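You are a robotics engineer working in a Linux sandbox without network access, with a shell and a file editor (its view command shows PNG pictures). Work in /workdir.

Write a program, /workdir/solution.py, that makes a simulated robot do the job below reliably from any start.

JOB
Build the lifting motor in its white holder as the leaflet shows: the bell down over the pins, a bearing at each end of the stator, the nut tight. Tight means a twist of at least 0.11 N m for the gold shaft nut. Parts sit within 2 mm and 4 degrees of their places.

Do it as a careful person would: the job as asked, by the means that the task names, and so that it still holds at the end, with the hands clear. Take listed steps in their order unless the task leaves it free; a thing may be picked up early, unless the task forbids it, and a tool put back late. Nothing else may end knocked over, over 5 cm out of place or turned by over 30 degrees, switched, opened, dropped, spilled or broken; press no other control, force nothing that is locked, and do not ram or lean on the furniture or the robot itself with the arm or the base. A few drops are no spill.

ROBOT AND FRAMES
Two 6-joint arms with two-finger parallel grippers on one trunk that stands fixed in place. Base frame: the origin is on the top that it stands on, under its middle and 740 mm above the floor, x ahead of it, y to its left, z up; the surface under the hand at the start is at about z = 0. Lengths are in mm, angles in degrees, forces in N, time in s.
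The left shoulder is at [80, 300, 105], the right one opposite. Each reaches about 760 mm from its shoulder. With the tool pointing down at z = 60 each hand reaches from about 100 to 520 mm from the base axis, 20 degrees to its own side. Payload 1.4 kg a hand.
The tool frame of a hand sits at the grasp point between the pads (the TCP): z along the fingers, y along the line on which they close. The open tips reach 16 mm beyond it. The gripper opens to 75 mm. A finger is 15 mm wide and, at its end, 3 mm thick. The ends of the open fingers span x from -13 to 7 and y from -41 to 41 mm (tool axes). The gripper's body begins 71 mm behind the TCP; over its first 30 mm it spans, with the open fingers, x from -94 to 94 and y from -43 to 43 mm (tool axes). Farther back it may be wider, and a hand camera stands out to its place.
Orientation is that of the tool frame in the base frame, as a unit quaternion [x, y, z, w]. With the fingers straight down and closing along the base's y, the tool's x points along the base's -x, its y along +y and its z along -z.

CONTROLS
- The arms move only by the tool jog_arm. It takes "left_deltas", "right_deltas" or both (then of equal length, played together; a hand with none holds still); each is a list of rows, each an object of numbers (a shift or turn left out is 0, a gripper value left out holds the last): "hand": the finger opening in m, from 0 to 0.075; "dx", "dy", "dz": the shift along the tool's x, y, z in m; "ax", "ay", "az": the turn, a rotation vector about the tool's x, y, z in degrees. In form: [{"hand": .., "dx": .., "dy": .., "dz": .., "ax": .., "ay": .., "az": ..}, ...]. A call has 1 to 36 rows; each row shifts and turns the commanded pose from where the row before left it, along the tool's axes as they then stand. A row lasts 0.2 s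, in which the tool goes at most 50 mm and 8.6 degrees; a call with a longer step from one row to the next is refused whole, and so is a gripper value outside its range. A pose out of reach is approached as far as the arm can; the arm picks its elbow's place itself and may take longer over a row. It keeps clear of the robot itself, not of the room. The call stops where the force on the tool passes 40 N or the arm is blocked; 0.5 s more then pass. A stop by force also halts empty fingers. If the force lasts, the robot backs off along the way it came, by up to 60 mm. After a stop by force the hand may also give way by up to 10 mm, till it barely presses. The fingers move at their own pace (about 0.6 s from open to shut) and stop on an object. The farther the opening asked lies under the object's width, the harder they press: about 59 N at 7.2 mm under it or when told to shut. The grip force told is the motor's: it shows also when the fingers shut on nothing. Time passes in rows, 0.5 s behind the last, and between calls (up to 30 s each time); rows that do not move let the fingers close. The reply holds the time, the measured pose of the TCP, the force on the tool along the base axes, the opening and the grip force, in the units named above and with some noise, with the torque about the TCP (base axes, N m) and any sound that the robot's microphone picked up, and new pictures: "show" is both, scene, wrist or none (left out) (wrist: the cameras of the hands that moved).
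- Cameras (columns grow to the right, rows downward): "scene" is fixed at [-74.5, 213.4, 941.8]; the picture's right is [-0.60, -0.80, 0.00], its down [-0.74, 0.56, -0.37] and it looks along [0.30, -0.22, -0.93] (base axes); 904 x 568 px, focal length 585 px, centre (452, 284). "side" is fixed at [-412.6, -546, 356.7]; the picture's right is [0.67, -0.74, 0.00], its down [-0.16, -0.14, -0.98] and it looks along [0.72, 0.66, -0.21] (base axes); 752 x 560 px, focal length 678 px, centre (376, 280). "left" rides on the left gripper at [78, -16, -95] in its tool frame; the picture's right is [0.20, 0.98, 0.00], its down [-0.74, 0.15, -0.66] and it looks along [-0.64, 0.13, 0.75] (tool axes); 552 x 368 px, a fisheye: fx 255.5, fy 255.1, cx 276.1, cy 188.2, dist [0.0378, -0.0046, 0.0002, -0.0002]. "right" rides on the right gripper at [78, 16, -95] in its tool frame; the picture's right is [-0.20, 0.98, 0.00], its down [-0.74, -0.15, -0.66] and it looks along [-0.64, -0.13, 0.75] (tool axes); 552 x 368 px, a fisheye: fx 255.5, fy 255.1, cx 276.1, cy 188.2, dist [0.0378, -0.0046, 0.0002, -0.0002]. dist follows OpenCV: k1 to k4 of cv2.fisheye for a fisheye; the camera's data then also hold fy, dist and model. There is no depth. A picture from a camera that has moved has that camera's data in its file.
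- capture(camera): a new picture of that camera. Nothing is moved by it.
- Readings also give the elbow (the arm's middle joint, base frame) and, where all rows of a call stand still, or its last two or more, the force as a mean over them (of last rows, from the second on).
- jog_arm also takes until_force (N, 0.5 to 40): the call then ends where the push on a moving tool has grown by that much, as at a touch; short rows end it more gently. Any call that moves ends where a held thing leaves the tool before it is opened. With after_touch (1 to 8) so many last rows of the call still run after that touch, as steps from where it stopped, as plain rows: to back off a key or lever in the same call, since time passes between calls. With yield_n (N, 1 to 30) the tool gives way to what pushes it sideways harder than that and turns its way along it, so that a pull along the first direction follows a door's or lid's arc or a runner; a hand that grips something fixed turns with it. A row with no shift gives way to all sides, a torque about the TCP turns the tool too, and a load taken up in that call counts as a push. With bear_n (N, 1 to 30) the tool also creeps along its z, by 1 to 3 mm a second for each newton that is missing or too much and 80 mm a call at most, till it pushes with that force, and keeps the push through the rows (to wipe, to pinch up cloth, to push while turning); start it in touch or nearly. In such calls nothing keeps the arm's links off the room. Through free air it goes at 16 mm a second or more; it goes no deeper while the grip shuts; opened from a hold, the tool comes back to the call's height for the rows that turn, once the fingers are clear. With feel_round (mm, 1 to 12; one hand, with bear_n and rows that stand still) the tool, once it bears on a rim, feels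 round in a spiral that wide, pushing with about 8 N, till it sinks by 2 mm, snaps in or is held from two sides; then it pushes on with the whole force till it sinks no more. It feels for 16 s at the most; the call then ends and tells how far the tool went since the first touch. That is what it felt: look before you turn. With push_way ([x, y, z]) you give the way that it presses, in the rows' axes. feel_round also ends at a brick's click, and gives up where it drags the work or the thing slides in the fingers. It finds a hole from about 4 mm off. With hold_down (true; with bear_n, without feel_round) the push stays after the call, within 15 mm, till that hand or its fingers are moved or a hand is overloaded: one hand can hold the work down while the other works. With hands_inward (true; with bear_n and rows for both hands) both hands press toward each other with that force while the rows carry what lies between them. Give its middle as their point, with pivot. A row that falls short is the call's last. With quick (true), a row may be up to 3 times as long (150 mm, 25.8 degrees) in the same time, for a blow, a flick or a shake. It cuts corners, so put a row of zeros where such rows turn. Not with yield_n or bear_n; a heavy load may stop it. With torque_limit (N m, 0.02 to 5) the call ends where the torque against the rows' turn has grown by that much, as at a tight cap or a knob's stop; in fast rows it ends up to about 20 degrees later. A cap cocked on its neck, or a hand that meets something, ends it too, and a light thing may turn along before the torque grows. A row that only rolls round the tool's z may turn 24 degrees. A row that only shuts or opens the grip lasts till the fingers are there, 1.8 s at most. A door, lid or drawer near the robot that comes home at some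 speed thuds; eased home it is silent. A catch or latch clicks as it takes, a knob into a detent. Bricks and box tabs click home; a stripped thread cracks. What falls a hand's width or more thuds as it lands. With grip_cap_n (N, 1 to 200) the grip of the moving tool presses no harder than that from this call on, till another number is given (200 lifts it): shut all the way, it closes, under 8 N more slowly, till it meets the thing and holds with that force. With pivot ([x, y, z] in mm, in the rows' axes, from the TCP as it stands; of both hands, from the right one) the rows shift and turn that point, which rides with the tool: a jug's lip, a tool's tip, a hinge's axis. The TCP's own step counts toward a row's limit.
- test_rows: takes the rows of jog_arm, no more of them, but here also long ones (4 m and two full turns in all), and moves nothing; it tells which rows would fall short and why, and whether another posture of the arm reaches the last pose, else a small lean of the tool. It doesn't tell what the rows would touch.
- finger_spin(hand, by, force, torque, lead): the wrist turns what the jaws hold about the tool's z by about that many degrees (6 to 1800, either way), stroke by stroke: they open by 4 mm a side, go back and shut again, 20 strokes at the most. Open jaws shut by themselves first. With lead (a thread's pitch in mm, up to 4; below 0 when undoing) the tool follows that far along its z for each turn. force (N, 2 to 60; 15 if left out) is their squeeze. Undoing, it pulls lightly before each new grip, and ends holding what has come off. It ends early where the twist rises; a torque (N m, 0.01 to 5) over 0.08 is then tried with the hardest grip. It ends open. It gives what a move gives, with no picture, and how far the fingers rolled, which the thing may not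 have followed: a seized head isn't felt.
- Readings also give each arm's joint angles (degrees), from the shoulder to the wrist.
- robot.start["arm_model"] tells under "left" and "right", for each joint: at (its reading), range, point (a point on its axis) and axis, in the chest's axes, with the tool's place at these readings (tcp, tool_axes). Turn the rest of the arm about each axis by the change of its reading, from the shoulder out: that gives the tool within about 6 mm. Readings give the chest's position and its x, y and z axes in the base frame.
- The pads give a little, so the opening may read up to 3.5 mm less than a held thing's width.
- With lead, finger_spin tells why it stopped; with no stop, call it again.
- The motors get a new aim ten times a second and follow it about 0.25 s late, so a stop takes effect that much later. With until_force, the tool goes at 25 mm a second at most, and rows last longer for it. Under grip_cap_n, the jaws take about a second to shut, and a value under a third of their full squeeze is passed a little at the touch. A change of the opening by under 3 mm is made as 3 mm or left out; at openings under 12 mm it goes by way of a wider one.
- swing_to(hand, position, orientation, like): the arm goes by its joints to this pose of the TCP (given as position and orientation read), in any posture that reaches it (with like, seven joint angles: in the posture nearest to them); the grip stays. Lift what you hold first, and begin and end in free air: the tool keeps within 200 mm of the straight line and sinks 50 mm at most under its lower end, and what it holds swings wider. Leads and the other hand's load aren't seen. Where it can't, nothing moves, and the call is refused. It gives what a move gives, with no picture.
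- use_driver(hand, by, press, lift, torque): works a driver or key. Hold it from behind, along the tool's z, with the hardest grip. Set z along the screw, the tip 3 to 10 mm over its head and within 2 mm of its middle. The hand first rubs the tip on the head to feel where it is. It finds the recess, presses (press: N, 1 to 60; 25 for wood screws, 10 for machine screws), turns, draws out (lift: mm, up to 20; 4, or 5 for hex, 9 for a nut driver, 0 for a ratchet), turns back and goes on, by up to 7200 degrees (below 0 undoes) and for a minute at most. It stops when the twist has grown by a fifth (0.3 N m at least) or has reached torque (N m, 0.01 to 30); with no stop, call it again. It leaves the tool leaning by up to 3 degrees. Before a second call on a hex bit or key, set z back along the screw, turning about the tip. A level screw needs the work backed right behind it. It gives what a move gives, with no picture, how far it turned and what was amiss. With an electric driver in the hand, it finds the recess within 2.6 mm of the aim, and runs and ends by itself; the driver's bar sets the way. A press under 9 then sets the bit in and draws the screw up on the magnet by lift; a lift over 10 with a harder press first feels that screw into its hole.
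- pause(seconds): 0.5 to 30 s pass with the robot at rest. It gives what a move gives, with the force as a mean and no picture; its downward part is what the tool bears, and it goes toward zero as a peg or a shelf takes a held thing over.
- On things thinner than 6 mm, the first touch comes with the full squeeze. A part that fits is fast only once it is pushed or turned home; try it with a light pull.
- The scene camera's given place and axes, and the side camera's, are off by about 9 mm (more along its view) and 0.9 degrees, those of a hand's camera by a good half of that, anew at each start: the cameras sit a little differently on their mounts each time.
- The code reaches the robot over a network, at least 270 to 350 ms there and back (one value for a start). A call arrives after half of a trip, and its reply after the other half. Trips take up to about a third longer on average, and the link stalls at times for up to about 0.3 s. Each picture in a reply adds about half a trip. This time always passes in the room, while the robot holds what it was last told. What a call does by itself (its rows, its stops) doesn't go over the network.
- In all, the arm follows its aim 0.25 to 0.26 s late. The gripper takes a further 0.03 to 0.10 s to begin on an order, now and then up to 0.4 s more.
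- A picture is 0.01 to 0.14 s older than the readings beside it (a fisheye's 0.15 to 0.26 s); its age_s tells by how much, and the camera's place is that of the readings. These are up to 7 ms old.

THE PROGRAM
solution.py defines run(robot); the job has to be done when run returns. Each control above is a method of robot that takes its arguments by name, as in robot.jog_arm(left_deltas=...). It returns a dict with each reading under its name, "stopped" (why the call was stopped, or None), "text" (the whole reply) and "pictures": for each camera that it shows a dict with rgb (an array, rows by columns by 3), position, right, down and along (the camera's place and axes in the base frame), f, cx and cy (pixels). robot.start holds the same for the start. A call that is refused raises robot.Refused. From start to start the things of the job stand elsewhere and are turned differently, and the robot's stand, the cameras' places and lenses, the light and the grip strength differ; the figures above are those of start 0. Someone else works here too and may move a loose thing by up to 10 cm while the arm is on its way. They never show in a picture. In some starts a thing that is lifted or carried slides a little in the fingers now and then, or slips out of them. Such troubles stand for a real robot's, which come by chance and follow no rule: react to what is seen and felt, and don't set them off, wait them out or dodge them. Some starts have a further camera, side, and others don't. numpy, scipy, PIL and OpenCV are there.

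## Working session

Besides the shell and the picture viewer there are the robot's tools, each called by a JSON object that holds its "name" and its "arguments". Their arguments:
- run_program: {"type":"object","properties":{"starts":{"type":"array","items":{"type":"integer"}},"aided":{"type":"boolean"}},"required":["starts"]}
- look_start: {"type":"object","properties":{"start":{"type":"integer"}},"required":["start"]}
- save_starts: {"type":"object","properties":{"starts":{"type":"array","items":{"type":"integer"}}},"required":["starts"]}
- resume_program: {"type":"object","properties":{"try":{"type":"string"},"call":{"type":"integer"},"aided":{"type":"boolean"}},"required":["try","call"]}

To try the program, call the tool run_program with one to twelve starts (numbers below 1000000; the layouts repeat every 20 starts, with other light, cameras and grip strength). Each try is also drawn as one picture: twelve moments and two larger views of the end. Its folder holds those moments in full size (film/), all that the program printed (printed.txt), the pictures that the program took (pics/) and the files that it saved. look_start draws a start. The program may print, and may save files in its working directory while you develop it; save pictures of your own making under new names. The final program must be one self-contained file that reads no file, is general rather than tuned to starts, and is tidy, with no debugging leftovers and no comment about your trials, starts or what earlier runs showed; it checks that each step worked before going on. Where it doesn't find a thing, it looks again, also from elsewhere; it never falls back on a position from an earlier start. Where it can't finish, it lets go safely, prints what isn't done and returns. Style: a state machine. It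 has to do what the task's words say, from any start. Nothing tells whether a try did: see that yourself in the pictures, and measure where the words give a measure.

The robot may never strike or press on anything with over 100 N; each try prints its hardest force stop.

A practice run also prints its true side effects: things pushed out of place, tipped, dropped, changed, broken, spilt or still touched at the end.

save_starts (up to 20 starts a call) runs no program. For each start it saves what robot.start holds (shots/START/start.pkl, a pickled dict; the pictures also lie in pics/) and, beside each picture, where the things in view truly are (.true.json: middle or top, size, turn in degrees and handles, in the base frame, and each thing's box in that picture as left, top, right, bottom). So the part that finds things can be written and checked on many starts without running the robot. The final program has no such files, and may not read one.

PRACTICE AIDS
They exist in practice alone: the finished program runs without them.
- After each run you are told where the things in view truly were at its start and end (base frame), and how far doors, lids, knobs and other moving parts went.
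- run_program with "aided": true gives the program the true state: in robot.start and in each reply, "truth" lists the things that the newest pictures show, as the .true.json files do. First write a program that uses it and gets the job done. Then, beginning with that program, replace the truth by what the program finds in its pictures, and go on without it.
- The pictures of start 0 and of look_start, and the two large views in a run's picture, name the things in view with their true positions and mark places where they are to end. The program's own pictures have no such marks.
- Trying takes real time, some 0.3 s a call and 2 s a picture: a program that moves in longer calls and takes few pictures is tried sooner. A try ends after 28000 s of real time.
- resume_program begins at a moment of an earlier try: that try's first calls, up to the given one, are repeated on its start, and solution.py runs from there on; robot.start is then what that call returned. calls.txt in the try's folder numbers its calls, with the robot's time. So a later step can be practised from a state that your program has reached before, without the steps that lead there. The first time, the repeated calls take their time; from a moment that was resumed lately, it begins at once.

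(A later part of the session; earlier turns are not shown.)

```bash
cd /workdir && cat src/d_arm.py src/e_hold.py src/dev.py src/z_wrap.py
```

```text
# ---------------------------------------------------------------- an arm that calibrates itself

JOINTS = [0, 1, 3, 4, 5, 6]
# Unknowns of an arm: six joint offsets, shift of its foot, turn and shift of its camera.
SPREAD = np.array([0.6, 0.6, 1.0, 3, 2, 2, 20, 20, 4, 0.6, 0.6, 0.6, 5, 5, 7])
# Balls (x, y, z, radius) in the tool's axes round the fingers, the body, the wrist, the camera.
HAND = np.array([(-10, 0, -5, 42), (-45, 0, -75, 66), (-45, 0, -160, 50), (85, 0, -105, 35)], float)


class Arm:
    def __init__(self, link, side):
        self.link, self.side = link, side
        self.outward = 1 if side == "left" else -1
        start = link.robot.start
        model = start["arm_model"][side]
        chest = np.array(start["chest axes"], float).T
        self.axes = unit(np.array(model["axis"], float)[JOINTS]) @ chest.T
        self.points = np.array(model["point"])[JOINTS] @ chest.T + start["chest position"]
        self.zero = np.array(model["at"])[JOINTS]
        self.limits = np.array(model["range"])[JOINTS]
        self.rest = self.reading()
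        camera = View(start["pictures"][side])
        self.mount = self.rest[0].T @ camera.R, self.rest[0].T @ (camera.t - self.rest[1])
        self.errors = np.zeros(len(SPREAD))
        self.looks, self.view = [], None
        self.finger_views = []
        self.hold = None
        self.rest_error = np.eye(3), np.zeros(3)

    # -- readings and model

    def reading(self):
        last = self.link.last
        return (Rotation.from_quat(last[self.side + "_orientation"]).as_matrix(),
                np.array(last[self.side + "_position"], float))

    def angles(self):
        return np.array(self.link.last[self.side + "_joint angles"])[JOINTS]

    def width(self):
        return self.link.last[self.side + "_gripper_width"]

    def force(self):
        last = self.link.last
        return np.array(last.get(self.side + "_mean force", last[self.side + "_ft_force"]))

    def twist(self):
        """The torque against a clockwise turn."""
        return self.link.last[self.side + "_ft_torque"][2]

    def foot(self):
        return at_height(self.points[0] - self.link.origin, 0)

    def chain(self, angles):
        """Joint axes, points on them and the tool's pose, as they are read at these angles."""
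        R, t, axes, points = np.eye(3), np.zeros(3), [], []
        for axis, point, Q in zip(self.axes, self.points, turn(self.axes * (angles - self.zero)[:, None])):
            axes.append(R @ axis)
            points.append(R @ point + t)
            R, t = R @ Q, t + R @ (point - Q @ point)
        return np.array(axes), np.array(points), (R @ self.rest[0], R @ self.rest[1] + t)

    def solve(self, pose, angles):
        """Joint angles at which the tool is read at this pose, and whether they get there."""
        for _ in range(25):
            axes, points, (R, p) = self.chain(angles)
            miss = np.r_[3 * turn_of(pose[0] @ R.T), pose[1] - p]
            if np.abs(miss).max() < 0.02:
                return wrap(angles), True
            J = np.vstack([3 * axes.T, np.radians(np.cross(axes, p - points)).T])
            step = np.linalg.solve(J.T @ J + 0.003 * np.eye(6), J.T @ miss)
            angles = angles + step * min(1.0, 20 / np.abs(step).max())
        return angles, False

    def bent(self, pose, axes, points, errors):
        """The true pose, in the work frame, of a pose that is read on this chain."""
        R, p = pose
        for Q, point in zip(turn(axes * errors[:6, None])[::-1], points[::-1]):
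            R, p = Q @ R, point + Q @ (p - point)
        return R, p + errors[6:9] - self.link.origin

    def true_mount(self, errors=None):
        errors = self.errors if errors is None else errors
        return self.mount[0] @ turn(errors[9:12]), self.mount[1] + self.mount[0] @ errors[12:]

    def true_pose(self, pose, angles):
        R, p = self.bent(pose, *self.chain(angles)[:2], self.errors)
        return self.rest_error[0] @ R, p + self.rest_error[1]

    def pose(self):
        """Best knowledge of the tool's true pose."""
        return self.true_pose(self.reading(), self.angles())

    def to_read(self, R, p, spare=0.0):
        """The reading that goes with a true pose; None if it is out of reach."""
        pose, angles = (R, p + self.link.origin), self.angles()
        for _ in range(4):
            angles, reached = self.solve(pose, angles)
            Rt, pt = self.true_pose(pose, angles)
            pose = R @ Rt.T @ pose[0], pose[1] + p - pt
        inside = (angles > self.limits[:, 0] + spare).all() and (angles < self.limits[:, 1] - spare).all()
        return pose if reached and inside else None

    # -- looking

    def look_misses(self, look, errors):
        R, p = self.bent(look["read"], look["axes"], look["points"], errors)
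        Rm, pm = self.true_mount(errors)
        return np.r_[turn_of(look["R"] @ (R @ Rm).T), look["t"] - (p + R @ pm)]

    def calibrate(self):
        looks = self.looks[:-12][::3] + self.looks[-12:]

        def misses(errors):
            rows = [look["weight"] @ self.look_misses(look, errors) for look in looks]
            rows += [finger_misses(seen, *self.true_mount(errors)) for seen in self.finger_views]
            return np.concatenate(rows + [errors / SPREAD])

        self.errors = least_squares(misses, self.errors, x_scale=SPREAD, max_nfev=6).x

    def look(self, picture=None):
        """A picture of the hand's camera with its true pose; the arm's model learns from it."""
        self.view = view = View(picture or self.link.picture(self.side))
        read = view.R @ self.mount[0].T, self.reading()[1]
        axes, points, _ = self.chain(self.angles())
        Rm, pm = self.true_mount()
        R, p = self.true_pose(read, self.angles())
        view.R, view.t = R @ Rm, p + R @ pm
        information = self.lock(view)
        view.locked = information is not None
        if not view.locked:
            view.R, view.t = R @ Rm, p + R @ pm
            view.tool = R, p
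            return view
        slack = np.diag([0.12, 0.12, 0.15, 0.5, 0.5, 0.5]) ** 2
        doubt = np.linalg.inv(information + 1e-4 * np.eye(6))
        look = dict(read=read, axes=axes, points=points, R=view.R, t=view.t,
                    weight=np.linalg.cholesky(np.linalg.inv(slack + doubt)).T)
        if self.looks and np.abs(points - self.looks[-1]["points"]).max() < 12:
            self.looks.pop()
        self.looks.append(look)
        self.calibrate()
        left = doubt @ np.linalg.solve(slack + doubt, self.look_misses(look, self.errors))
        view.R, view.t = turn(-left[:3]) @ view.R, view.t - left[3:]
        Rm, pm = self.true_mount()
        view.tool = view.R @ Rm.T, view.t - view.R @ Rm.T @ pm
        R, p = self.bent(self.reading(), axes, points, self.errors)
        self.rest_error = view.tool[0] @ R.T, view.tool[1] - p
        return view

    def lock(self, view):
        """Sets the view's pose by the mat; the first few views have to show the holder's ring, too."""
        view.hidden = self.link.leaflet.hides(view, MAT_POINTS)
        if len(self.looks) < 3:
            information = lock_from_holder(view, (70 if not self.looks else 25,) * 2, self.link.rng)
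            ring = fit_part(view, Seen(RING, np.zeros(3)), (2, 2, 0.1), 0.1)
            return information if ring.quality > 0.5 and apart(ring.foot, (0, 0)) < 1 else None
        R, t = view.R, view.t
        for searching in (False, True):
            view.R, view.t = R, t
            if searching:
                search_mat(view, at_height(t, 0), (1, 1, 1, 4, 4, 3), self.link.rng)
            count, share, information = lock_on_mat(view)
            log('        lock', searching, count, '%.2f %.1f %.1f' % (share, np.linalg.norm(view.t - t), np.linalg.norm(turn_of(view.R @ R.T))))  #D
            if count > 40 and share > 0.55 and np.linalg.norm(view.t - t) < 15:
                return information
        return None

    # -- finding a way

    def polar(self, R, p):
        """A pose as reach and bearing from the arm's foot, height, yaw from that bearing, lean."""
        bearing = heading(p - self.foot())
        return np.array([apart(p, self.foot()), bearing, p[2],
                         wrap(yaw_of(R) - bearing), np.degrees(np.arcsin(-R[2, 0]))])

    def from_polar(self, reach, bearing, z, yaw=0.0, lean=0.0):
        return attitude(bearing + yaw, lean), self.foot() + reach * toward(bearing) + z * UP

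    def room(self, R, p):
        """The hand's clearance from the leaflet, the trunk and the arm's own foot."""
        centres, radii = p + HAND[:, :3] @ R.T, HAND[:, 3]
        leaflet = self.link.leaflet.distance(centres) if self.link.leaflet else np.inf
        posts = [np.linalg.norm((centres - post)[:, :2], axis=1) - 50 for post in (-self.link.origin, self.foot())]
        return np.array([(distance - radii).min() for distance in (leaflet, *posts)])

    def crowding(self, poses):
        return max((np.clip((45, 25, 25) - self.room(*pose), 0, None) ** 2).sum() for pose in poses) / 100

    def way(self, end):
        """Poses along the least crowded of several arcs from here to a pose."""
        a, b = self.polar(*self.pose()), self.polar(*end)
        count = int(max(np.linalg.norm(end[1] - self.pose()[1]) / 50, abs(b - a)[3] / 20)) + 1
        arcs = [[self.from_polar(*(a + (b - a) * s - (inward * np.sin(np.pi * s), 0, 0, 0, 0)))
                 for s in np.arange(1, count) / count] + [end] for inward in (0, 40, -40, 80, 120)]
        return min(arcs, key=lambda arc: self.crowding(arc[:-1] or arc))

    def can_reach(self, poses):
        """Whether the hand gets to these poses in turn, with room and joint travel to spare."""
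        if any(self.room(*pose)[0] < 5 or self.to_read(*pose, spare=4) is None for pose in poses):
            return False
        R, p = poses[-1]
        around = [(R, p + 6 * toward(angle) - 4 * UP) for angle in (0, 90, 180, 270)]
        rows = self.rows(self.way(poses[0]) + poses[1:] + around, whole=True)
        return "short" not in self.link.call("test_rows", **{self.side + "_deltas": rows})["text"]

    # -- moving

    def rows(self, poses, pace=30.0, whole=False):
        """Rows that take the commanded pose as far as from the present reading through true poses."""
        rows, start = [], self.reading()
        for pose in poses:
            end = self.to_read(*pose)
            if end is None:
                if pose is poses[-1] and not whole:
                    raise Trouble(f"the {self.side} hand can't reach {np.round(pose[1])}")
                continue
            spin, shift = turn_of(start[0].T @ end[0]), end[1] - start[1]
            n = 1 if whole else int(max(np.linalg.norm(shift) / pace, np.linalg.norm(spin) / 7)) + 1
            rows += [row((start[0] @ turn(spin * i / n)).T @ shift / n, spin / n) for i in range(n)]
            start = end
        return rows

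    def jog(self, rows, look=False, **options):
        """Plays rows; with look, it returns a view from where they end."""
        rows = rows + [{}] * 2 * look
        for first in range(0, len(rows), 36):
            last = look and first + 36 >= len(rows)
            reply = self.link.call("jog_arm", **{self.side + "_deltas": rows[first:first + 36]},
                                   **options, **({"show": "wrist"} if last else {}))
            if self.hold and self.hold.lost():
                raise Trouble(f"the {self.hold.kind.name} slipped out of the fingers")
            if reply["stopped"]:
                if "until_force" in options or ("torque_limit" in options and "torque" in reply["stopped"]):
                    break
                raise Trouble(f"the {self.side} hand was {reply['stopped']}")
        return self.look(reply["pictures"].get(self.side)) if look else reply

    def move(self, R, p, pace=15.0, look=False):
        """Goes straight to a true pose."""
        return self.jog(self.rows([(R, p)], pace), look)

    def travel(self, R, p, look=False):
        return self.jog(self.rows(self.way((R, p))), look)

    def shift(self, vector, pace=4.0, look=False, **options):
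        """Moves the commanded pose, whether or not the tool can follow."""
        n = int(np.linalg.norm(vector) / pace) + 1
        return self.jog([row(vector @ self.pose()[0] / n)] * n, look, **options)

    def settle(self, R, p, within=0.6):
        """Works against the joints' friction till the tool rests at a pose."""
        for _ in range(12):
            Rn, pn = self.pose()
            if self.force()[2] > 16:
                raise Trouble(f"the {self.side} hand bears on something")
            miss, spin = p - pn, turn_of(R @ Rn.T)
            if np.hypot(*miss[:2]) < within and abs(miss[2]) < 0.5 + within and np.linalg.norm(spin) < 1:
                return
            log('        settle', miss, spin, self.angles(), self.force())  #D
            gain = 1.0 if np.linalg.norm(miss) > 6 else 0.7
            self.move(turn(gain * spin) @ Rn, pn + gain * miss)
        if np.linalg.norm(p - self.pose()[1]) > 4:
            raise Trouble(f"the {self.side} hand doesn't get to {np.round(p)}")

    def rise(self, z):
        """Goes straight up to a height."""
        for _ in range(2):
            if self.pose()[1][2] < z - 4:
                self.shift((z + 1 - self.pose()[1][2]) * UP, 6)

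    def stir(self, radius):
        """Moves the commanded pose twice round a small level circle."""
        step = np.radians(30) * radius
        self.jog([row(step * toward(angle) @ self.pose()[0]) for angle in range(0, 720, 30)])

    def open(self, width):
        before, width = self.width(), min(width, 75.0)
        if abs(before - width) > 2:
            self.jog([{"hand": width / 1000}])
            if self.width() < width - 5:
                self.jog([{"hand": before / 1000}])
                raise Trouble(f"the {self.side} hand's fingers don't open")

    def lead(self):
        """How far the command may lie beyond a touch for a light push: a long arm is softer."""
        return float(np.clip(6 * (apart(self.pose()[1], self.foot()) / 400) ** 2, 3.5, 7))


def row(shift, spin=(0, 0, 0)):
    return dict(zip(("dx", "dy", "dz", "ax", "ay", "az"), map(float, (*np.divide(shift, 1000), *spin))))


class Trouble(Exception):
    """A step did not work."""


class Link:
    """The robot, its newest readings, and the work frame's place in the base frame."""

    def __init__(self, robot):
        self.robot, self.last = robot, robot.start
        self.origin, self.leaflet = np.zeros(3), None
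        self.rng = np.random.default_rng(0)
        self.calls = 0  #D

    def call(self, name, **arguments):
        self.calls += 1  #D
        try:
            reply = getattr(self.robot, name)(**arguments)
        except self.robot.Refused as refusal:
            raise Trouble(f"{name} was refused: {refusal}") from refusal
        if "left_position" in reply:
            self.last = reply
        return reply

    def picture(self, camera):
        return self.call("capture", camera=camera)["pictures"][camera]


# ---------------------------------------------------------------- a part in the fingers

PAD = np.array([0.0, 0.0, 11.0])   # the point of the pads, in the tool's axes, that grips
PAD_TO_TIP = 4.0


def grip_pose(part, yaw, lean, above=0.0):
    """The tool's pose that grips a standing part, or that far above it."""
    R, pad = attitude(yaw, lean), part.foot + part.axis * (part.kind.tips + PAD_TO_TIP)
    return R, at_height(pad, max(pad[2], 1.5 + 0.1 * lean + PAD_TO_TIP) + above) - R @ PAD


class Hold:
    """Where a gripped part sits, in the axes of the hand's camera."""

    def __init__(self, arm, view, part, lean):
        self.arm, self.kind, self.lean, self.width = arm, part.kind, lean, arm.width()
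        self.note(view, part)
        self.biases = []    # how far a free fit lies from the part while it sits still
        self.watch(view)

    def note(self, view, part):
        self.foot, self.axis = (part.foot - view.t) @ view.R, part.axis @ view.R

    def lost(self):
        return self.arm.width() < self.width - 4

    def watch(self, view):
        """The part as this view shows it; a slide in the fingers is noted."""
        expected = Seen(self.kind, view.t + view.R @ self.foot, view.R @ self.axis)
        still = fit_part(view, expected, (1, 1, 0.02), 0.02)
        moved = np.linalg.norm(still.foot - expected.foot)
        sits_still = moved < 0.7 and still.quality > 0.45
        start = expected if sits_still else slide_to_edges(view, expected, 14, view.tool[0].T[::2])
        free = fit_part(view, start, (4, 0.3, 8), (0.3, 4, 0.3), view.tool[0], expected)
        log('     watch', expected.foot, expected.axis[:2] * 57.3, 'still %.2f %.2f' % (moved, still.quality), 'slid', (free.middle() - expected.middle()) @ view.tool[0], (np.cross(expected.axis, free.axis) @ view.tool[0] * 57.3)[1].round(1), '%.2f' % free.quality, self.arm.force(), self.arm.width())  #D
        keep('watch', self.arm, view, expected=expected.__dict__ | {'kind': self.kind.name})  #D
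        if sits_still:
            self.biases.append((free.middle() - expected.middle()) @ view.R)
            return expected
        free.foot -= view.R @ np.median(self.biases or [np.zeros(3)], 0)
        if free.quality > max(0.45, still.quality + 0.04) and np.linalg.norm(free.foot - expected.foot) > 1.2:
            log('     SLID')  #D
            self.note(view, free)
            return free
        if max(still.quality, free.quality) < 0.25:
            turned = fit_leaning(view, expected)
            log('     SLID TURNED', turned.foot, turned.axis, turned.quality)  #D
            if turned.quality < 0.45:
                raise Trouble(f"the {self.kind.name} doesn't show in the fingers")
            self.note(view, turned)
            return turned
        return expected

    def place(self):
        """Where the part's foot is now."""
        (R, p), (Rm, pm) = self.arm.pose(), self.arm.true_mount()
        return p + R @ (pm + Rm @ self.foot)

    def pose_for(self, yaw, foot):
        """The tool's pose that holds the part upright with its foot there."""
        Rm, pm = self.arm.true_mount()
        R = attitude(yaw, self.lean)
        R = tip_over(R @ Rm @ self.axis).T @ R
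        return R, foot - R @ (pm + Rm @ self.foot)

# ---- development only
import pickle, os, sys, time, traceback
np.set_printoptions(precision=2, suppress=True, linewidth=200)
LOG = open('log.txt', 'w', buffering=1) if os.path.exists('.link') else sys.stdout
KEEP = []
def log(*a): print(*a, file=LOG)
def keep(tag, arm, view, **k):
    KEEP.append(dict(tag=tag, side=arm.side if arm else None, view=dict(view.__dict__, grey=None, colour=None), last={a: b for a, b in arm.link.last.items() if a not in ('pictures', 'text')} if arm else None,
                     origin=arm.link.origin if arm else None, mount=arm.true_mount() if arm else None, nominal=arm.mount if arm else None, **k))
def dump(): pickle.dump(KEEP, open('keep.pkl', 'wb'))
def truth(link, name):
    T = [t for t in link.robot.start['truth'] if t['name'] == name]
    return [np.array(t['centre']) - true_origin(link.robot.start['truth']) for t in T]
def true_origin(T):
    for t in T:
        if t['name'] == 'spring clamp': return np.array([t['centre'][0] - 297, t['centre'][1] - 499, 0])
        if t['name'] == 'silver thumb nut': return np.array([t['centre'][0] + 30, t['centre'][1] + 535, 0])


_run = run
def run(robot):
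    try: _run(robot)
    except Exception: traceback.print_exc(); log(traceback.format_exc())
    dump()
```

```bash
cd /workdir && sed -n 1,300p src/f_job.py
```

```text
# ---------------------------------------------------------------- the job

class Step:
    """A step of the leaflet, with heights of the part's foot.

    It is carried at carry, meets the work at entry, is let go at release (up to slack higher
    where the hand gets no farther) and rests at seat.
    """

    def __init__(self, text, kind, carry, entry, release, slack, seat):
        self.text, self.kind, self.slack = text, kind, slack
        self.carry, self.entry, self.release, self.seat = carry, entry, release, seat


STEPS = [Step("the bell over the pins", BELL, carry=46, entry=15, release=8, slack=1.5, seat=8),
         Step("the lower bearing", BEARING, carry=66, entry=56, release=17.5, slack=3, seat=15),
         Step("the stator", STATOR, carry=66, entry=56, release=15, slack=2, seat=15),
         Step("the upper bearing", BEARING, carry=66, entry=56, release=44.5, slack=4, seat=40),
         Step("the nut, tight", NUT, carry=66, entry=56, release=54.4, slack=3, seat=47.7)]

TRAVEL_Z = 86.0            # TCP height at which the empty fingers clear all the parts
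LEVELS = {BELL: (0,), STATOR: (0,), BEARING: (20, 0), NUT: (20, 0)}   # on a peg, on the table
SPOKE_PLACE = 30.0         # a spoke's direction when the spokes lie midway between the pins
PITCH = 1.25
TIGHT = 0.22               # twist to be read beyond the wrist's own friction, N m
# Postures for calibration: height, yaw, and more reach and lean.
LOOKS = ((105, 0, 0), (105, -50, 0), (105, 50, 0), (90, 0, 15), (70, 0, 0), (125, -25, 5), (125, 25, 5), (90, 0, -10))
LEANS = (0, 8, 15, 22, 28)
YAWS = np.arange(-100, 101, 20)
# Where a part that stands on something is moved to, in turn, to find its way in.
SEARCH = [np.zeros(3)] * 3 + [r * toward(a) for r, n in ((1.2, 6), (2.4, 10)) for a in np.arange(n) * 360 / n]


class Job:
    """The state machine: each state is a method that returns the next state."""

    def __init__(self, robot):
        self.link = Link(robot)
        self.arms = [Arm(self.link, side) for side in ("left", "right")]
        self.done = 0               # steps finished
        self.troubles, self.pushes = 0, 0
        self.axis = np.zeros(3)     # where the motor's axis meets the table
        self.scene = self.arm = self.part = None
        self.rejected = []          # places where a part seemed to be and was not
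        self.yaw = self.lean = 0.0  # the working hand's attitude
        self.lost_at = None         # where the part left the fingers
        self.astray = False         # whether it lies on something, or leans
        self.passing = False        # whether the part is only being brought into reach
        self.spoke = 0.0            # a spoke of the held bell, from the hand's yaw
        self.push = 0.0             # how far the command lies below the hand that presses
        self.strokes, self.turned, self.free_twists = None, 0.0, []

    @property
    def step(self):
        return STEPS[self.done]

    def run(self):
        state = self.survey
        while state is not None:
            log('%6.1f' % self.link.last['clock'], state.__name__, self.link.calls)  #D
            try:
                state = state()
            except Trouble as trouble:
                print(f"{state.__name__}: {trouble}")
                log('TROUBLE', trouble)  #D
                self.troubles += 1
                state = self.recover if self.troubles <= 6 else self.give_up if self.troubles <= 8 else None
        left = [step.text for step in STEPS[self.done:]]
        print("Not done: " + "; ".join(left) if left else "The motor is built and the nut is tight.")

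    # -- helpers

    def park(self, arm):
        """Draws an arm back, and swings it out no farther than clears the mat and the leaflet."""
        if self.scene is None:
            pose = arm.from_polar(190, arm.polar(*arm.pose())[1], 150)
        else:
            poses = [arm.from_polar(190, arm.outward * bearing, 150) for bearing in (0, 15, 30, 45)]
            pose = next((pose for pose in poses if arm.room(*pose)[0] > 80
                         and not MAT_Y[0] - 110 < pose[1][1] < MAT_Y[-1] + 90), poses[-1])
        if np.linalg.norm(arm.pose()[1] - pose[1]) > 30:
            arm.rise(TRAVEL_Z)
            arm.travel(*pose)

    def take_turn(self, arm):
        """Clears the table for one arm."""
        for other in self.arms:
            if other is not arm:
                self.park(other)
        self.arm = arm

    def lookouts(self, bearings):
        """Brings each hand's camera, in turn, to places from which it overlooks the table."""
        for arm in self.arms:
            self.take_turn(arm)
            for bearing in bearings:
                pose = arm.from_polar(190, -arm.outward * bearing, 150)
                if arm.room(*pose)[0] > 10:
                    arm.travel(*pose)
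                    yield arm

    def scene_view(self):
        view = View(self.link.picture("scene"))
        view.R, view.t = self.scene.R, self.scene.t
        lock_on_mat(view, (3, 2))
        self.scene = view
        return view

    def stance(self, arm, place, poses_at, yaws=None, cost=lambda yaw: 0):
        """The handiest yaw at which an arm gets to poses_at(yaw), over a place; None if there is none."""
        bearing = heading(place - arm.foot())
        if apart(place, arm.foot()) > 600:
            return None
        yaws = bearing + YAWS if yaws is None else yaws
        ranked = sorted(yaws, key=lambda yaw: arm.crowding(poses_at(yaw)) + cost(yaw) + (wrap(yaw - bearing) / 60) ** 2)
        return next((yaw for yaw in ranked if arm.can_reach(poses_at(yaw))), None)

    def stubbing(self, part, yaw):
        """How deep the open fingertips would reach into the holder or the motor, round a loose part."""
        tips = [part.foot + toward(yaw + side) * (part.kind.radius + 12) - self.axis for side in (90, -90)]
        built = max([RING.top] + [step.seat + step.kind.top for step in STEPS[:self.done]])
        heights = [built if apart(tip, (0, 0)) < BELL.radius + 7 else RING.top if apart(tip, (0, 0)) < RING.radius + 7
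                   else PLATE_TOP * (np.abs(tip[:2]).max() < PLATE_HALF + 7) for tip in tips]
        return max(max(heights) - part.foot[2] - part.kind.tips, 0)

    def pick_out(self, view, place):
        """The step's part in a close view round a place: standing where such parts stand, or astray."""
        kind = self.step.kind
        found = [seen for level in LEVELS[kind] for seen in find_parts(view, kind, place, (130, 130), level)
                 if seen.quality > 0.55 and self.is_loose(view, seen) and apart(seen.foot, self.axis) > 40]
        self.astray = not found
        found = found or [seen for seen in find_strays(view, kind, place, (130, 130))
                          if seen.quality > 0.5 and self.is_loose(view, seen)]
        log('   near', [(s.foot.round(1), round(s.tilt()), round(s.quality, 2)) for s in found], view.locked, self.astray)  #D
        return max(found, key=lambda seen: seen.quality - min(apart(seen.foot, place), 40) / 200, default=None)

    def stroke(self, arm):
        """The yaws, from and to, of the widest good stroke on the nut; None if there is none."""
        nut, bearing = Seen(NUT, at_height(self.axis, STEPS[-1].seat)), heading(self.axis - arm.foot())
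        for width in (110, 80, 55):
            def poses_at(yaw):
                return [grip_pose(nut, yaw + width / 2, 0, 20)] + [
                    grip_pose(nut, yaw + width * share, 0, 8) for share in (0.5, 0.25, 0, -0.25, -0.5)]

            yaw = self.stance(arm, self.axis, poses_at, bearing + np.arange(-80, 81, 10))
            if yaw is not None:
                return yaw + width / 2, yaw - width / 2
        return None

    def free_spots(self):
        """Bare places of the mat that both hands reach, best first."""
        spots = []
        for x in (-20, 10, 40, 70):
            for y in (-150, -125, -100, 100, 125, 150, 175):
                colour = self.scene.from_above(self.scene.colour, (x, y), (36, 36), 3, 0)[0]
                spot = np.array([x, y, 0.0])
                reach = max(apart(spot, arm.foot()) for arm in self.arms)
                spots.append((np.abs(colour - 1).mean() + colour.std() + max(reach - 380, 0) / 500, spot))
        return [spot for _, spot in sorted(spots, key=lambda pair: pair[0])[:5]]

    def on_axis(self, view):
        """The step's part on the motor's axis, at any height from its seat upward."""
        step = self.step
        heights = np.arange(step.seat, step.entry + 1, 2.5)
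        fits = [fit_part(view, Seen(step.kind, at_height(self.axis, z)), (0.5, 0.5, 3), 3) for z in heights]
        return max(fits, key=lambda seen: seen.quality)

    def is_on_shaft(self):
        """Whether the held part is so far on that pulling it off might lift the motor."""
        foot, step = self.arm.hold.place(), self.step
        return step.kind is not BELL and apart(foot, self.axis) < 4 and foot[2] < step.entry + (1.5 if step.kind is NUT else -3)

    # -- states

    def survey(self):
        """Draws both arms back and finds the holder, the mat and the leaflet."""
        for arm in self.arms:
            self.park(arm)
        cameras = chain(["scene"] * 2, (arm.side for arm in self.lookouts((40, 60))))
        for camera in cameras:
            view = View(self.link.picture(camera))
            origin, _ = find_holder(view, (250, 0), (150, 250))
            view.t = view.t - origin
            if lock_from_holder(view, (10, 10), self.link.rng) is not None:
                self.link.origin, self.link.leaflet = origin, Leaflet(view)
                if camera != "scene":
                    view = View(self.link.picture("scene"))
                    view.t = view.t - origin
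                self.scene = view
                return self.calibrate
        raise Trouble("the holder is nowhere to be seen")

    def calibrate(self):
        """Each arm looks at the holder in several postures to learn where its fingers truly are."""
        for arm in sorted(self.arms, key=lambda arm: -apart(arm.foot(), self.axis)):
            if arm.finger_views:
                continue
            self.take_turn(arm)
            arm.open(75)
            reach, bearing = np.clip(apart(arm.foot(), self.axis) - 40, 190, 400), heading(-arm.foot())
            lean = 0 if reach < 350 else 12
            views = []
            for z, yaw, more in LOOKS:
                pose = arm.from_polar(reach + more, bearing, z, yaw, lean + more)
                if sum(view.locked for view in views) < 5 and arm.can_reach([pose]):
                    views.append(arm.travel(*pose, look=True))
            fingers = find_fingers(views, arm.mount, arm.width()) if views else None
            if fingers is None or len(arm.looks) < 3:
                raise Trouble(f"the {arm.side} hand's camera doesn't show its fingers and the mat")
            arm.finger_views = [fingers]
            arm.calibrate()
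            log(arm.side, [v.locked for v in views], arm.errors)  #D
        return self.find

    def find(self):
        """Finds the next part: in the scene camera's picture, else with the hands' cameras."""
        kind = self.step.kind
        for arm in self.arms:
            self.park(arm)
        table = np.array([270, 0, 0]) - self.link.origin
        views = chain((self.scene_view() for _ in range(2)), (arm.look() for arm in self.lookouts((0, 30, 60))))
        self.astray = False
        for view in views:
            found = [seen for level in LEVELS[kind] for seen in find_parts(view, kind, table, (270, 420), level, 12)
                     if seen.quality > 0.45 and self.is_loose(view, seen) and apart(seen.foot, self.axis) > 30]
            log('   found', [(s.foot.round(1), round(s.quality, 2)) for s in found])  #D
            if self.lost_at is not None:
                found = [seen for seen in found if apart(seen.foot, self.lost_at) < 150] or [Seen(kind, self.lost_at)]
                self.lost_at = None
            if found:
                self.part = max(found, key=lambda seen: seen.quality)
                return self.plan
        self.rejected.clear()
        raise Trouble(f"no {kind.name} is to be seen")

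    def is_loose(self, view, seen):
        posts = [(-self.link.origin, 60)] + [(arm.foot(), 70) for arm in self.arms]
        posts += [(place, 15) for place in self.rejected]
        return (not self.link.leaflet.hides(view, seen.middle())
                and all(apart(seen.foot, place) > radius for place, radius in posts))

    def plan(self):
        """Chooses the arm and its attitude; a part that no arm can both take and fit is passed on."""
        part, step = self.part, self.step
        arms = sorted(self.arms, key=lambda arm: max(apart(arm.foot(), p) for p in (part.foot, self.axis)))
        goals = [at_height(self.axis, step.release)] + self.free_spots()
        for goal in goals[self.astray:]:
            self.passing = goal is not goals[0]
            for lean in LEANS[:1] if step.kind is NUT and not self.passing else LEANS:
                for arm in arms:
                    def poses_at(foot):
                        low = Seen(part.kind, foot)
                        return lambda yaw: [grip_pose(low, yaw, lean, max(step.carry, 66 - part.kind.tips) - foot[2] + 2),
                                            grip_pose(low, yaw, lean)]

                    yaw = self.stance(arm, part.foot, poses_at(part.foot), cost=lambda yaw: 5 * self.stubbing(part, yaw))
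                    if yaw is None:
                        continue
                    if step.kind is NUT and not self.passing:
                        fits = self.stroke(arm)
                    else:
                        fits = self.stance(arm, goal, poses_at(goal))
                    if fits is not None:
                        log('   plan', arm.side, 'lean', lean, 'yaw', wrap(yaw - heading(part.foot - arm.foot())), fits, goal)  #D
                        self.take_turn(arm)
                        self.yaw, self.lean = yaw, lean
                        return self.approach
        self.rejected.append(part.foot)
        raise Trouble(f"the {part.kind.name} is out of reach")

    def approach(self):
        """Hovers over the part and looks at it from there: it may have been moved."""
        arm, kind = self.arm, self.part.kind
        R, p = grip_pose(self.part, self.yaw, self.lean)
        arm.open(2 * kind.radius + 22)
        view = arm.travel(R, at_height(p, TRAVEL_Z), look=True)
        keep('hover', arm, view)  #D
        part = self.pick_out(view, self.part.foot)
        if part is None:
            self.rejected.append(self.part.foot)
            return self.find
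        moved, self.part = np.linalg.norm(part.foot - self.part.foot), part
        return self.plan if moved > 15 or (self.astray and not self.passing) else self.grip

    def grip(self):
        """Goes down round the part in two stages, looking each time, and shuts the fingers."""
        arm, part = self.arm, self.part
        kind = part.kind

        def refit(view):
            if self.astray:
                return fit_leaning(view, part)
            return fit_part(view, slide_to_edges(view, part, 3), (3, 3, 0.1), 0.2)

        for above in (kind.top - kind.tips + 6, 0):
            arm.settle(*grip_pose(part, self.yaw, self.lean, above), within=1.5 if above else 0.6)
            part = refit(arm.look())
            keep('pre', arm, arm.view)  #D
```

```bash
cd /workdir && sed -n 300,570p src/f_job.py
```

```text
            keep('pre', arm, arm.view)  #D
            log('   pre', part.foot, part.quality, arm.view.tool[1] - grip_pose(part, self.yaw, self.lean, above)[1], arm.view.locked)  #D
            if part.quality < 0.38:
                raise Trouble(f"the {kind.name} is no longer between the fingers")
        arm.settle(*grip_pose(part, self.yaw, self.lean), within=0.7)
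        part = refit(arm.jog([{"hand": 0.0}], look=True))
        keep('grip', arm, arm.view)  #D
        log('   gripped', part.foot, part.quality, arm.width(), arm.view.tool[1])  #D
        if not -4.5 < arm.width() - 2 * kind.radius < 1.5 or part.quality < 0.35:
            raise Trouble(f"the fingers didn't shut on the {kind.name}")
        arm.hold, self.part = Hold(arm, arm.view, part, self.lean), part
        return self.lift

    def lift(self):
        arm, hold = self.arm, self.arm.hold
        rise = self.step.carry - self.part.foot[2]
        hold.watch(arm.shift(14 * UP, 3, look=True))
        self.part = hold.watch(arm.shift(max(rise - 14, 0) * UP, 6, look=True))
        if hold.kind is BELL:
            self.spoke = wrap(spoke_angle(arm.view, self.part)[0] - yaw_of(arm.pose()[0]), 60)
        return self.set_down if self.passing else self.carry

    def carry(self):
        """Brings the part over the holder, turned as it has to go on."""
        arm, hold, step = self.arm, self.arm.hold, self.step
        over, seated = at_height(self.axis, step.carry), at_height(self.axis, step.release)
        if hold.kind is NUT:
            self.strokes = self.stroke(arm)
            self.yaw = self.strokes and self.strokes[0]
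        else:
            yaws = SPOKE_PLACE - self.spoke + np.arange(0, 360, 60) if hold.kind is BELL else None
            self.yaw = self.stance(arm, self.axis, lambda yaw: [hold.pose_for(yaw, p) for p in (over, seated)], yaws)
        if self.yaw is None:
            raise Trouble(f"the {hold.kind.name} can't be held upright over the holder")
        hold.watch(arm.travel(*hold.pose_for(self.yaw, over), look=True))
        return self.align

    def align(self):
        """Holds the part upright just over its way in, by the pictures."""
        arm, hold = self.arm, self.arm.hold
        for above in (7, 3, 3, 3):
            arm.settle(*hold.pose_for(self.yaw, at_height(self.axis, self.step.entry + above)), within=0.1 + above / 8)
            view = arm.look()
            self.part = hold.watch(view)
            if hold.kind is BELL:
                off = wrap(SPOKE_PLACE - spoke_angle(view, self.part)[0], 60)
                log('   spokes off', off)  #D
                self.yaw += off * (abs(off) > 4)
            if above < 5 and apart(self.part.foot, self.axis) < 0.7 and self.part.tilt() < 1:
                break
        return self.lower

    def lower(self):
        """Lowers the part with a light push; where it stands on something, it is moved about."""
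        arm, hold, step = self.arm, self.arm.hold, self.step
        part, push, stuck = self.part, 0.0, 0
        while True:
            gap, entered = part.foot[2] - step.release, part.foot[2] < step.entry - 3
            pressed = push > 0.6 * arm.lead()
            if hold.kind is NUT:
                home = pressed and gap < step.slack and apart(part.foot, self.axis) < 0.7 + 0.1 * stuck
            else:
                home = gap < 0.5 or (pressed and gap < step.slack)
            if home:
                break
            if stuck == len(SEARCH):
                arm.shift(push * UP)
                raise Trouble(f"the {hold.kind.name} doesn't go down past {part.foot[2]:.0f} mm")
            descent = max(0.0, min(gap + arm.lead(), 10 if entered and not stuck else arm.lead()) - push)
            aside = at_height(self.axis + SEARCH[stuck] - part.foot, 0) * (1.5 if stuck else 0.5)
            before = arm.pose()[1][2]
            part = hold.watch(arm.shift(aside - descent * UP, 2.5, look=True))
            sunk = before - arm.pose()[1][2]
            push += descent - sunk
            stuck = stuck + 1 if sunk < 1 and push > 0.6 * arm.lead() else 0
            log('   lower %.1f push %.1f stuck %d' % (descent, push, stuck))  #D
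        self.push, self.part = max(push, 0.0), part
        if hold.kind is NUT:
            arm.hold, self.turned = None, 0.0
            return self.screw
        return self.release

    def let_go(self):
        """Eases the push, opens the fingers a little and draws them straight up."""
        arm, hold = self.arm, self.arm.hold
        arm.shift(max(self.push - 1.5, 0.0) * UP)
        arm.hold = None
        arm.open(hold.kind.opening)
        arm.rise(TRAVEL_Z)

    def release(self):
        self.let_go()
        return self.check

    def check(self):
        """Sees that the part sits at its height, upright."""
        arm, step = self.arm, self.step
        part = self.on_axis(arm.jog([], look=True))
        keep('check', arm, arm.view)  #D
        log('   CHECK', part.foot, part.axis[:2] * 57.3, part.quality, part.foot[2] - step.seat)  #D
        if part.quality < 0.4:
            raise Trouble(f"the {step.kind.name} isn't on the holder's axis")
        if part.foot[2] > step.seat + 1.8:
            self.part, self.pushes = part, self.pushes + 1
            if step.kind is NUT or self.pushes > 6:
                raise Trouble(f"the {step.kind.name} stands {part.foot[2] - step.seat:.0f} mm too high")
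            return self.press_home if self.pushes % 3 else self.take_again
        if step.kind is BELL:
            self.axis = at_height(fit_part(arm.view, Seen(BELL, at_height(self.axis, step.seat)), (2, 2, 0.05), 0.1).foot, 0)
            log('   axis', self.axis)  #D
        self.done, self.troubles, self.pushes, self.lost_at = self.done + 1, 0, 0, None
        self.rejected.clear()
        return self.find if self.done < len(STEPS) else self.clear

    def press_home(self):
        """Pushes a part that hangs high down with the fingertips, one on each side of the shaft."""
        arm, step = self.arm, self.step
        R = attitude(self.yaw, self.lean)
        arm.open({BELL: 52, STATOR: 28}.get(step.kind, 13))
        high = self.part.foot[2] + step.kind.top + PAD_TO_TIP
        arm.settle(R, at_height(self.axis, max(high, step.entry + PAD_TO_TIP) + 4) - R @ PAD)
        depth = arm.pose()[1][2] + (R @ PAD)[2] - (step.seat + step.kind.top + PAD_TO_TIP) + arm.lead()
        arm.shift(-depth * UP, 2)
        arm.stir(1.5)
        arm.shift(depth * UP)
        arm.rise(TRAVEL_Z)
        return self.check

    def take_again(self):
        """A part that won't go home is lifted off, to be put on anew."""
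        self.arm.open(self.step.kind.opening)
        self.astray, self.passing = True, False
        return self.grip

    def screw(self):
        """One stroke on the nut, with a light push."""
        arm = self.arm
        start, end = self.strokes
        R, p = arm.pose()
        yaws = np.linspace(0, wrap(end - yaw_of(R)), 5)[1:]
        poses = [(turn([0, 0, yaw]) @ R, p + yaw / 360 * PITCH * UP) for yaw in yaws]
        reply = arm.jog(arm.rows(poses), torque_limit=0.15)
        self.turned += wrap(yaw_of(R) - yaw_of(arm.pose()[0]))
        log('   stroke', self.turned, arm.pose()[1], arm.twist(), arm.force(), reply['stopped'])  #D
        if reply["stopped"]:
            self.push = 0.0
            return self.tighten
        self.free_twists.append(arm.twist())
        return self.regrip

    def regrip(self):
        """Opens, rolls back, sees how far the nut has come, and takes it again."""
        arm, step = self.arm, self.step
        arm.shift(max(self.push - 1.5, 0.0) * UP)
        self.push = 0.0
        arm.open(NUT.opening)
        here = yaw_of(arm.pose()[0])
        poses = [grip_pose(self.part, here + share * wrap(self.strokes[0] - here), 0) for share in (0.25, 0.5, 0.75, 1)]
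        view = arm.jog(arm.rows(poses), look=True)
        keep('nut', arm, view)  #D
        nut = self.on_axis(view)
        log('   nut', nut.foot, nut.axis[:2] * 57.3, nut.quality, view.tool[1] - poses[-1][1], view.locked)  #D
        if nut.quality < 0.35:
            raise Trouble("the nut isn't on the shaft")
        if self.turned > 4500:
            raise Trouble("the nut turns without getting tight")
        self.part = Seen(NUT, at_height(self.axis, nut.foot[2]))
        arm.settle(*grip_pose(self.part, self.strokes[0], 0), within=1.0)
        arm.jog([{"hand": 0.0}])
        if nut.foot[2] > step.release - 1.2:
            self.push = 0.6 * arm.lead()
            arm.shift(-self.push * UP)
            if self.turned > 700:
                arm.stir(2.5)
        return self.screw

    def tighten(self):
        """Turns on in small steps, reading the twist at rest after each."""
        arm = self.arm
        friction = np.median(self.free_twists) if self.free_twists else 0.1
        twists = []
        while len(twists) < 2 or min(twists[-2:]) < TIGHT:
            if wrap(yaw_of(arm.pose()[0]) - self.strokes[1]) < -8 or (len(twists) > 8 and max(twists[-3:]) < 0.07):
                return self.regrip
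            arm.jog([row((0, 0, 0), (0, 0, 1.2)), {}, {}])
            self.turned += 1.2
            twists.append(arm.twist() - friction)
            log('   twist', arm.twist(), friction, yaw_of(arm.pose()[0]))  #D
        print(f"The nut takes a twist of {min(twists[-2:]):.2f} N m.")
        arm.jog([row((0, 0, 0), (0, 0, -1.5))])
        arm.open(NUT.opening)
        arm.rise(TRAVEL_Z + 4)
        return self.check

    def set_down(self):
        """Stands the held part on a bare place of the mat."""
        arm, hold = self.arm, self.arm.hold
        arm.rise(hold.pose_for(0, self.step.carry * UP)[1][2])
        for spot in self.free_spots():
            over = at_height(spot, self.step.carry)
            yaw = self.stance(arm, spot, lambda yaw: [hold.pose_for(yaw, p) for p in (over, spot)])
            if yaw is not None:
                hold.watch(arm.travel(*hold.pose_for(yaw, over), look=True))
                hold.watch(arm.move(*hold.pose_for(yaw, spot + 10 * UP), look=True))
                arm.settle(*hold.pose_for(yaw, spot + 3 * UP), within=1.5)
                self.push = arm.lead()
                arm.shift(-(3 + self.push) * UP, 2)
                break
        else:
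            self.push = 0.0
            arm.shift((hold.pose_for(0, np.zeros(3))[1][2] - arm.pose()[1][2]) * UP, until_force=8)
        self.let_go()
        return self.find

    def recover(self):
        """Gets the hand free, with nothing in it, and starts the step again."""
        arm = self.arm
        if arm:
            if arm.hold and not arm.hold.lost() and not self.is_on_shaft():
                return self.set_down
            if arm.hold:
                self.lost_at = at_height(arm.hold.place(), 0)
            arm.hold, self.push = None, 0.0
            arm.open(arm.width() + 7)
            arm.rise(TRAVEL_Z)
        if self.scene is None:
            return self.survey
        if not all(arm.finger_views for arm in self.arms):
            return self.calibrate
        return self.review if self.lost_at is None or apart(self.lost_at, self.axis) < 70 else self.find

    def review(self):
        """Looks whether the step's part is on the motor's axis after all."""
        step = self.step
        seated = Seen(step.kind, at_height(self.axis, step.release))
        for self.lean in LEANS:
            for arm in sorted(self.arms, key=lambda arm: apart(arm.foot(), self.axis)):
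                def poses_at(yaw):
                    R, p = grip_pose(seated, yaw, self.lean)
                    return [(R, at_height(p, TRAVEL_Z + 4)), (R, p)]

                self.yaw = self.stance(arm, self.axis, poses_at)
                if self.yaw is not None:
                    self.take_turn(arm)
                    arm.open(step.kind.opening)
                    self.part = self.on_axis(arm.travel(*poses_at(self.yaw)[0], look=True))
                    keep('review', arm, arm.view)  #D
                    log('   review', self.part.foot, self.part.quality)  #D
                    if self.part.quality < 0.45 or apart(self.part.foot, self.axis) > 2.5:
                        self.part = self.pick_out(arm.view, self.axis)
                        return self.plan if self.part else self.find
                    if step.kind is not NUT:
                        return self.check
                    self.strokes = self.stroke(arm)
                    if self.strokes:
                        return self.regrip
        return self.find

    def give_up(self):
        if self.recover() == self.set_down:
            self.set_down()
        return self.clear

    def clear(self):
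        for arm in self.arms:
            self.park(arm)


def run(robot):
    Job(robot).run()
```

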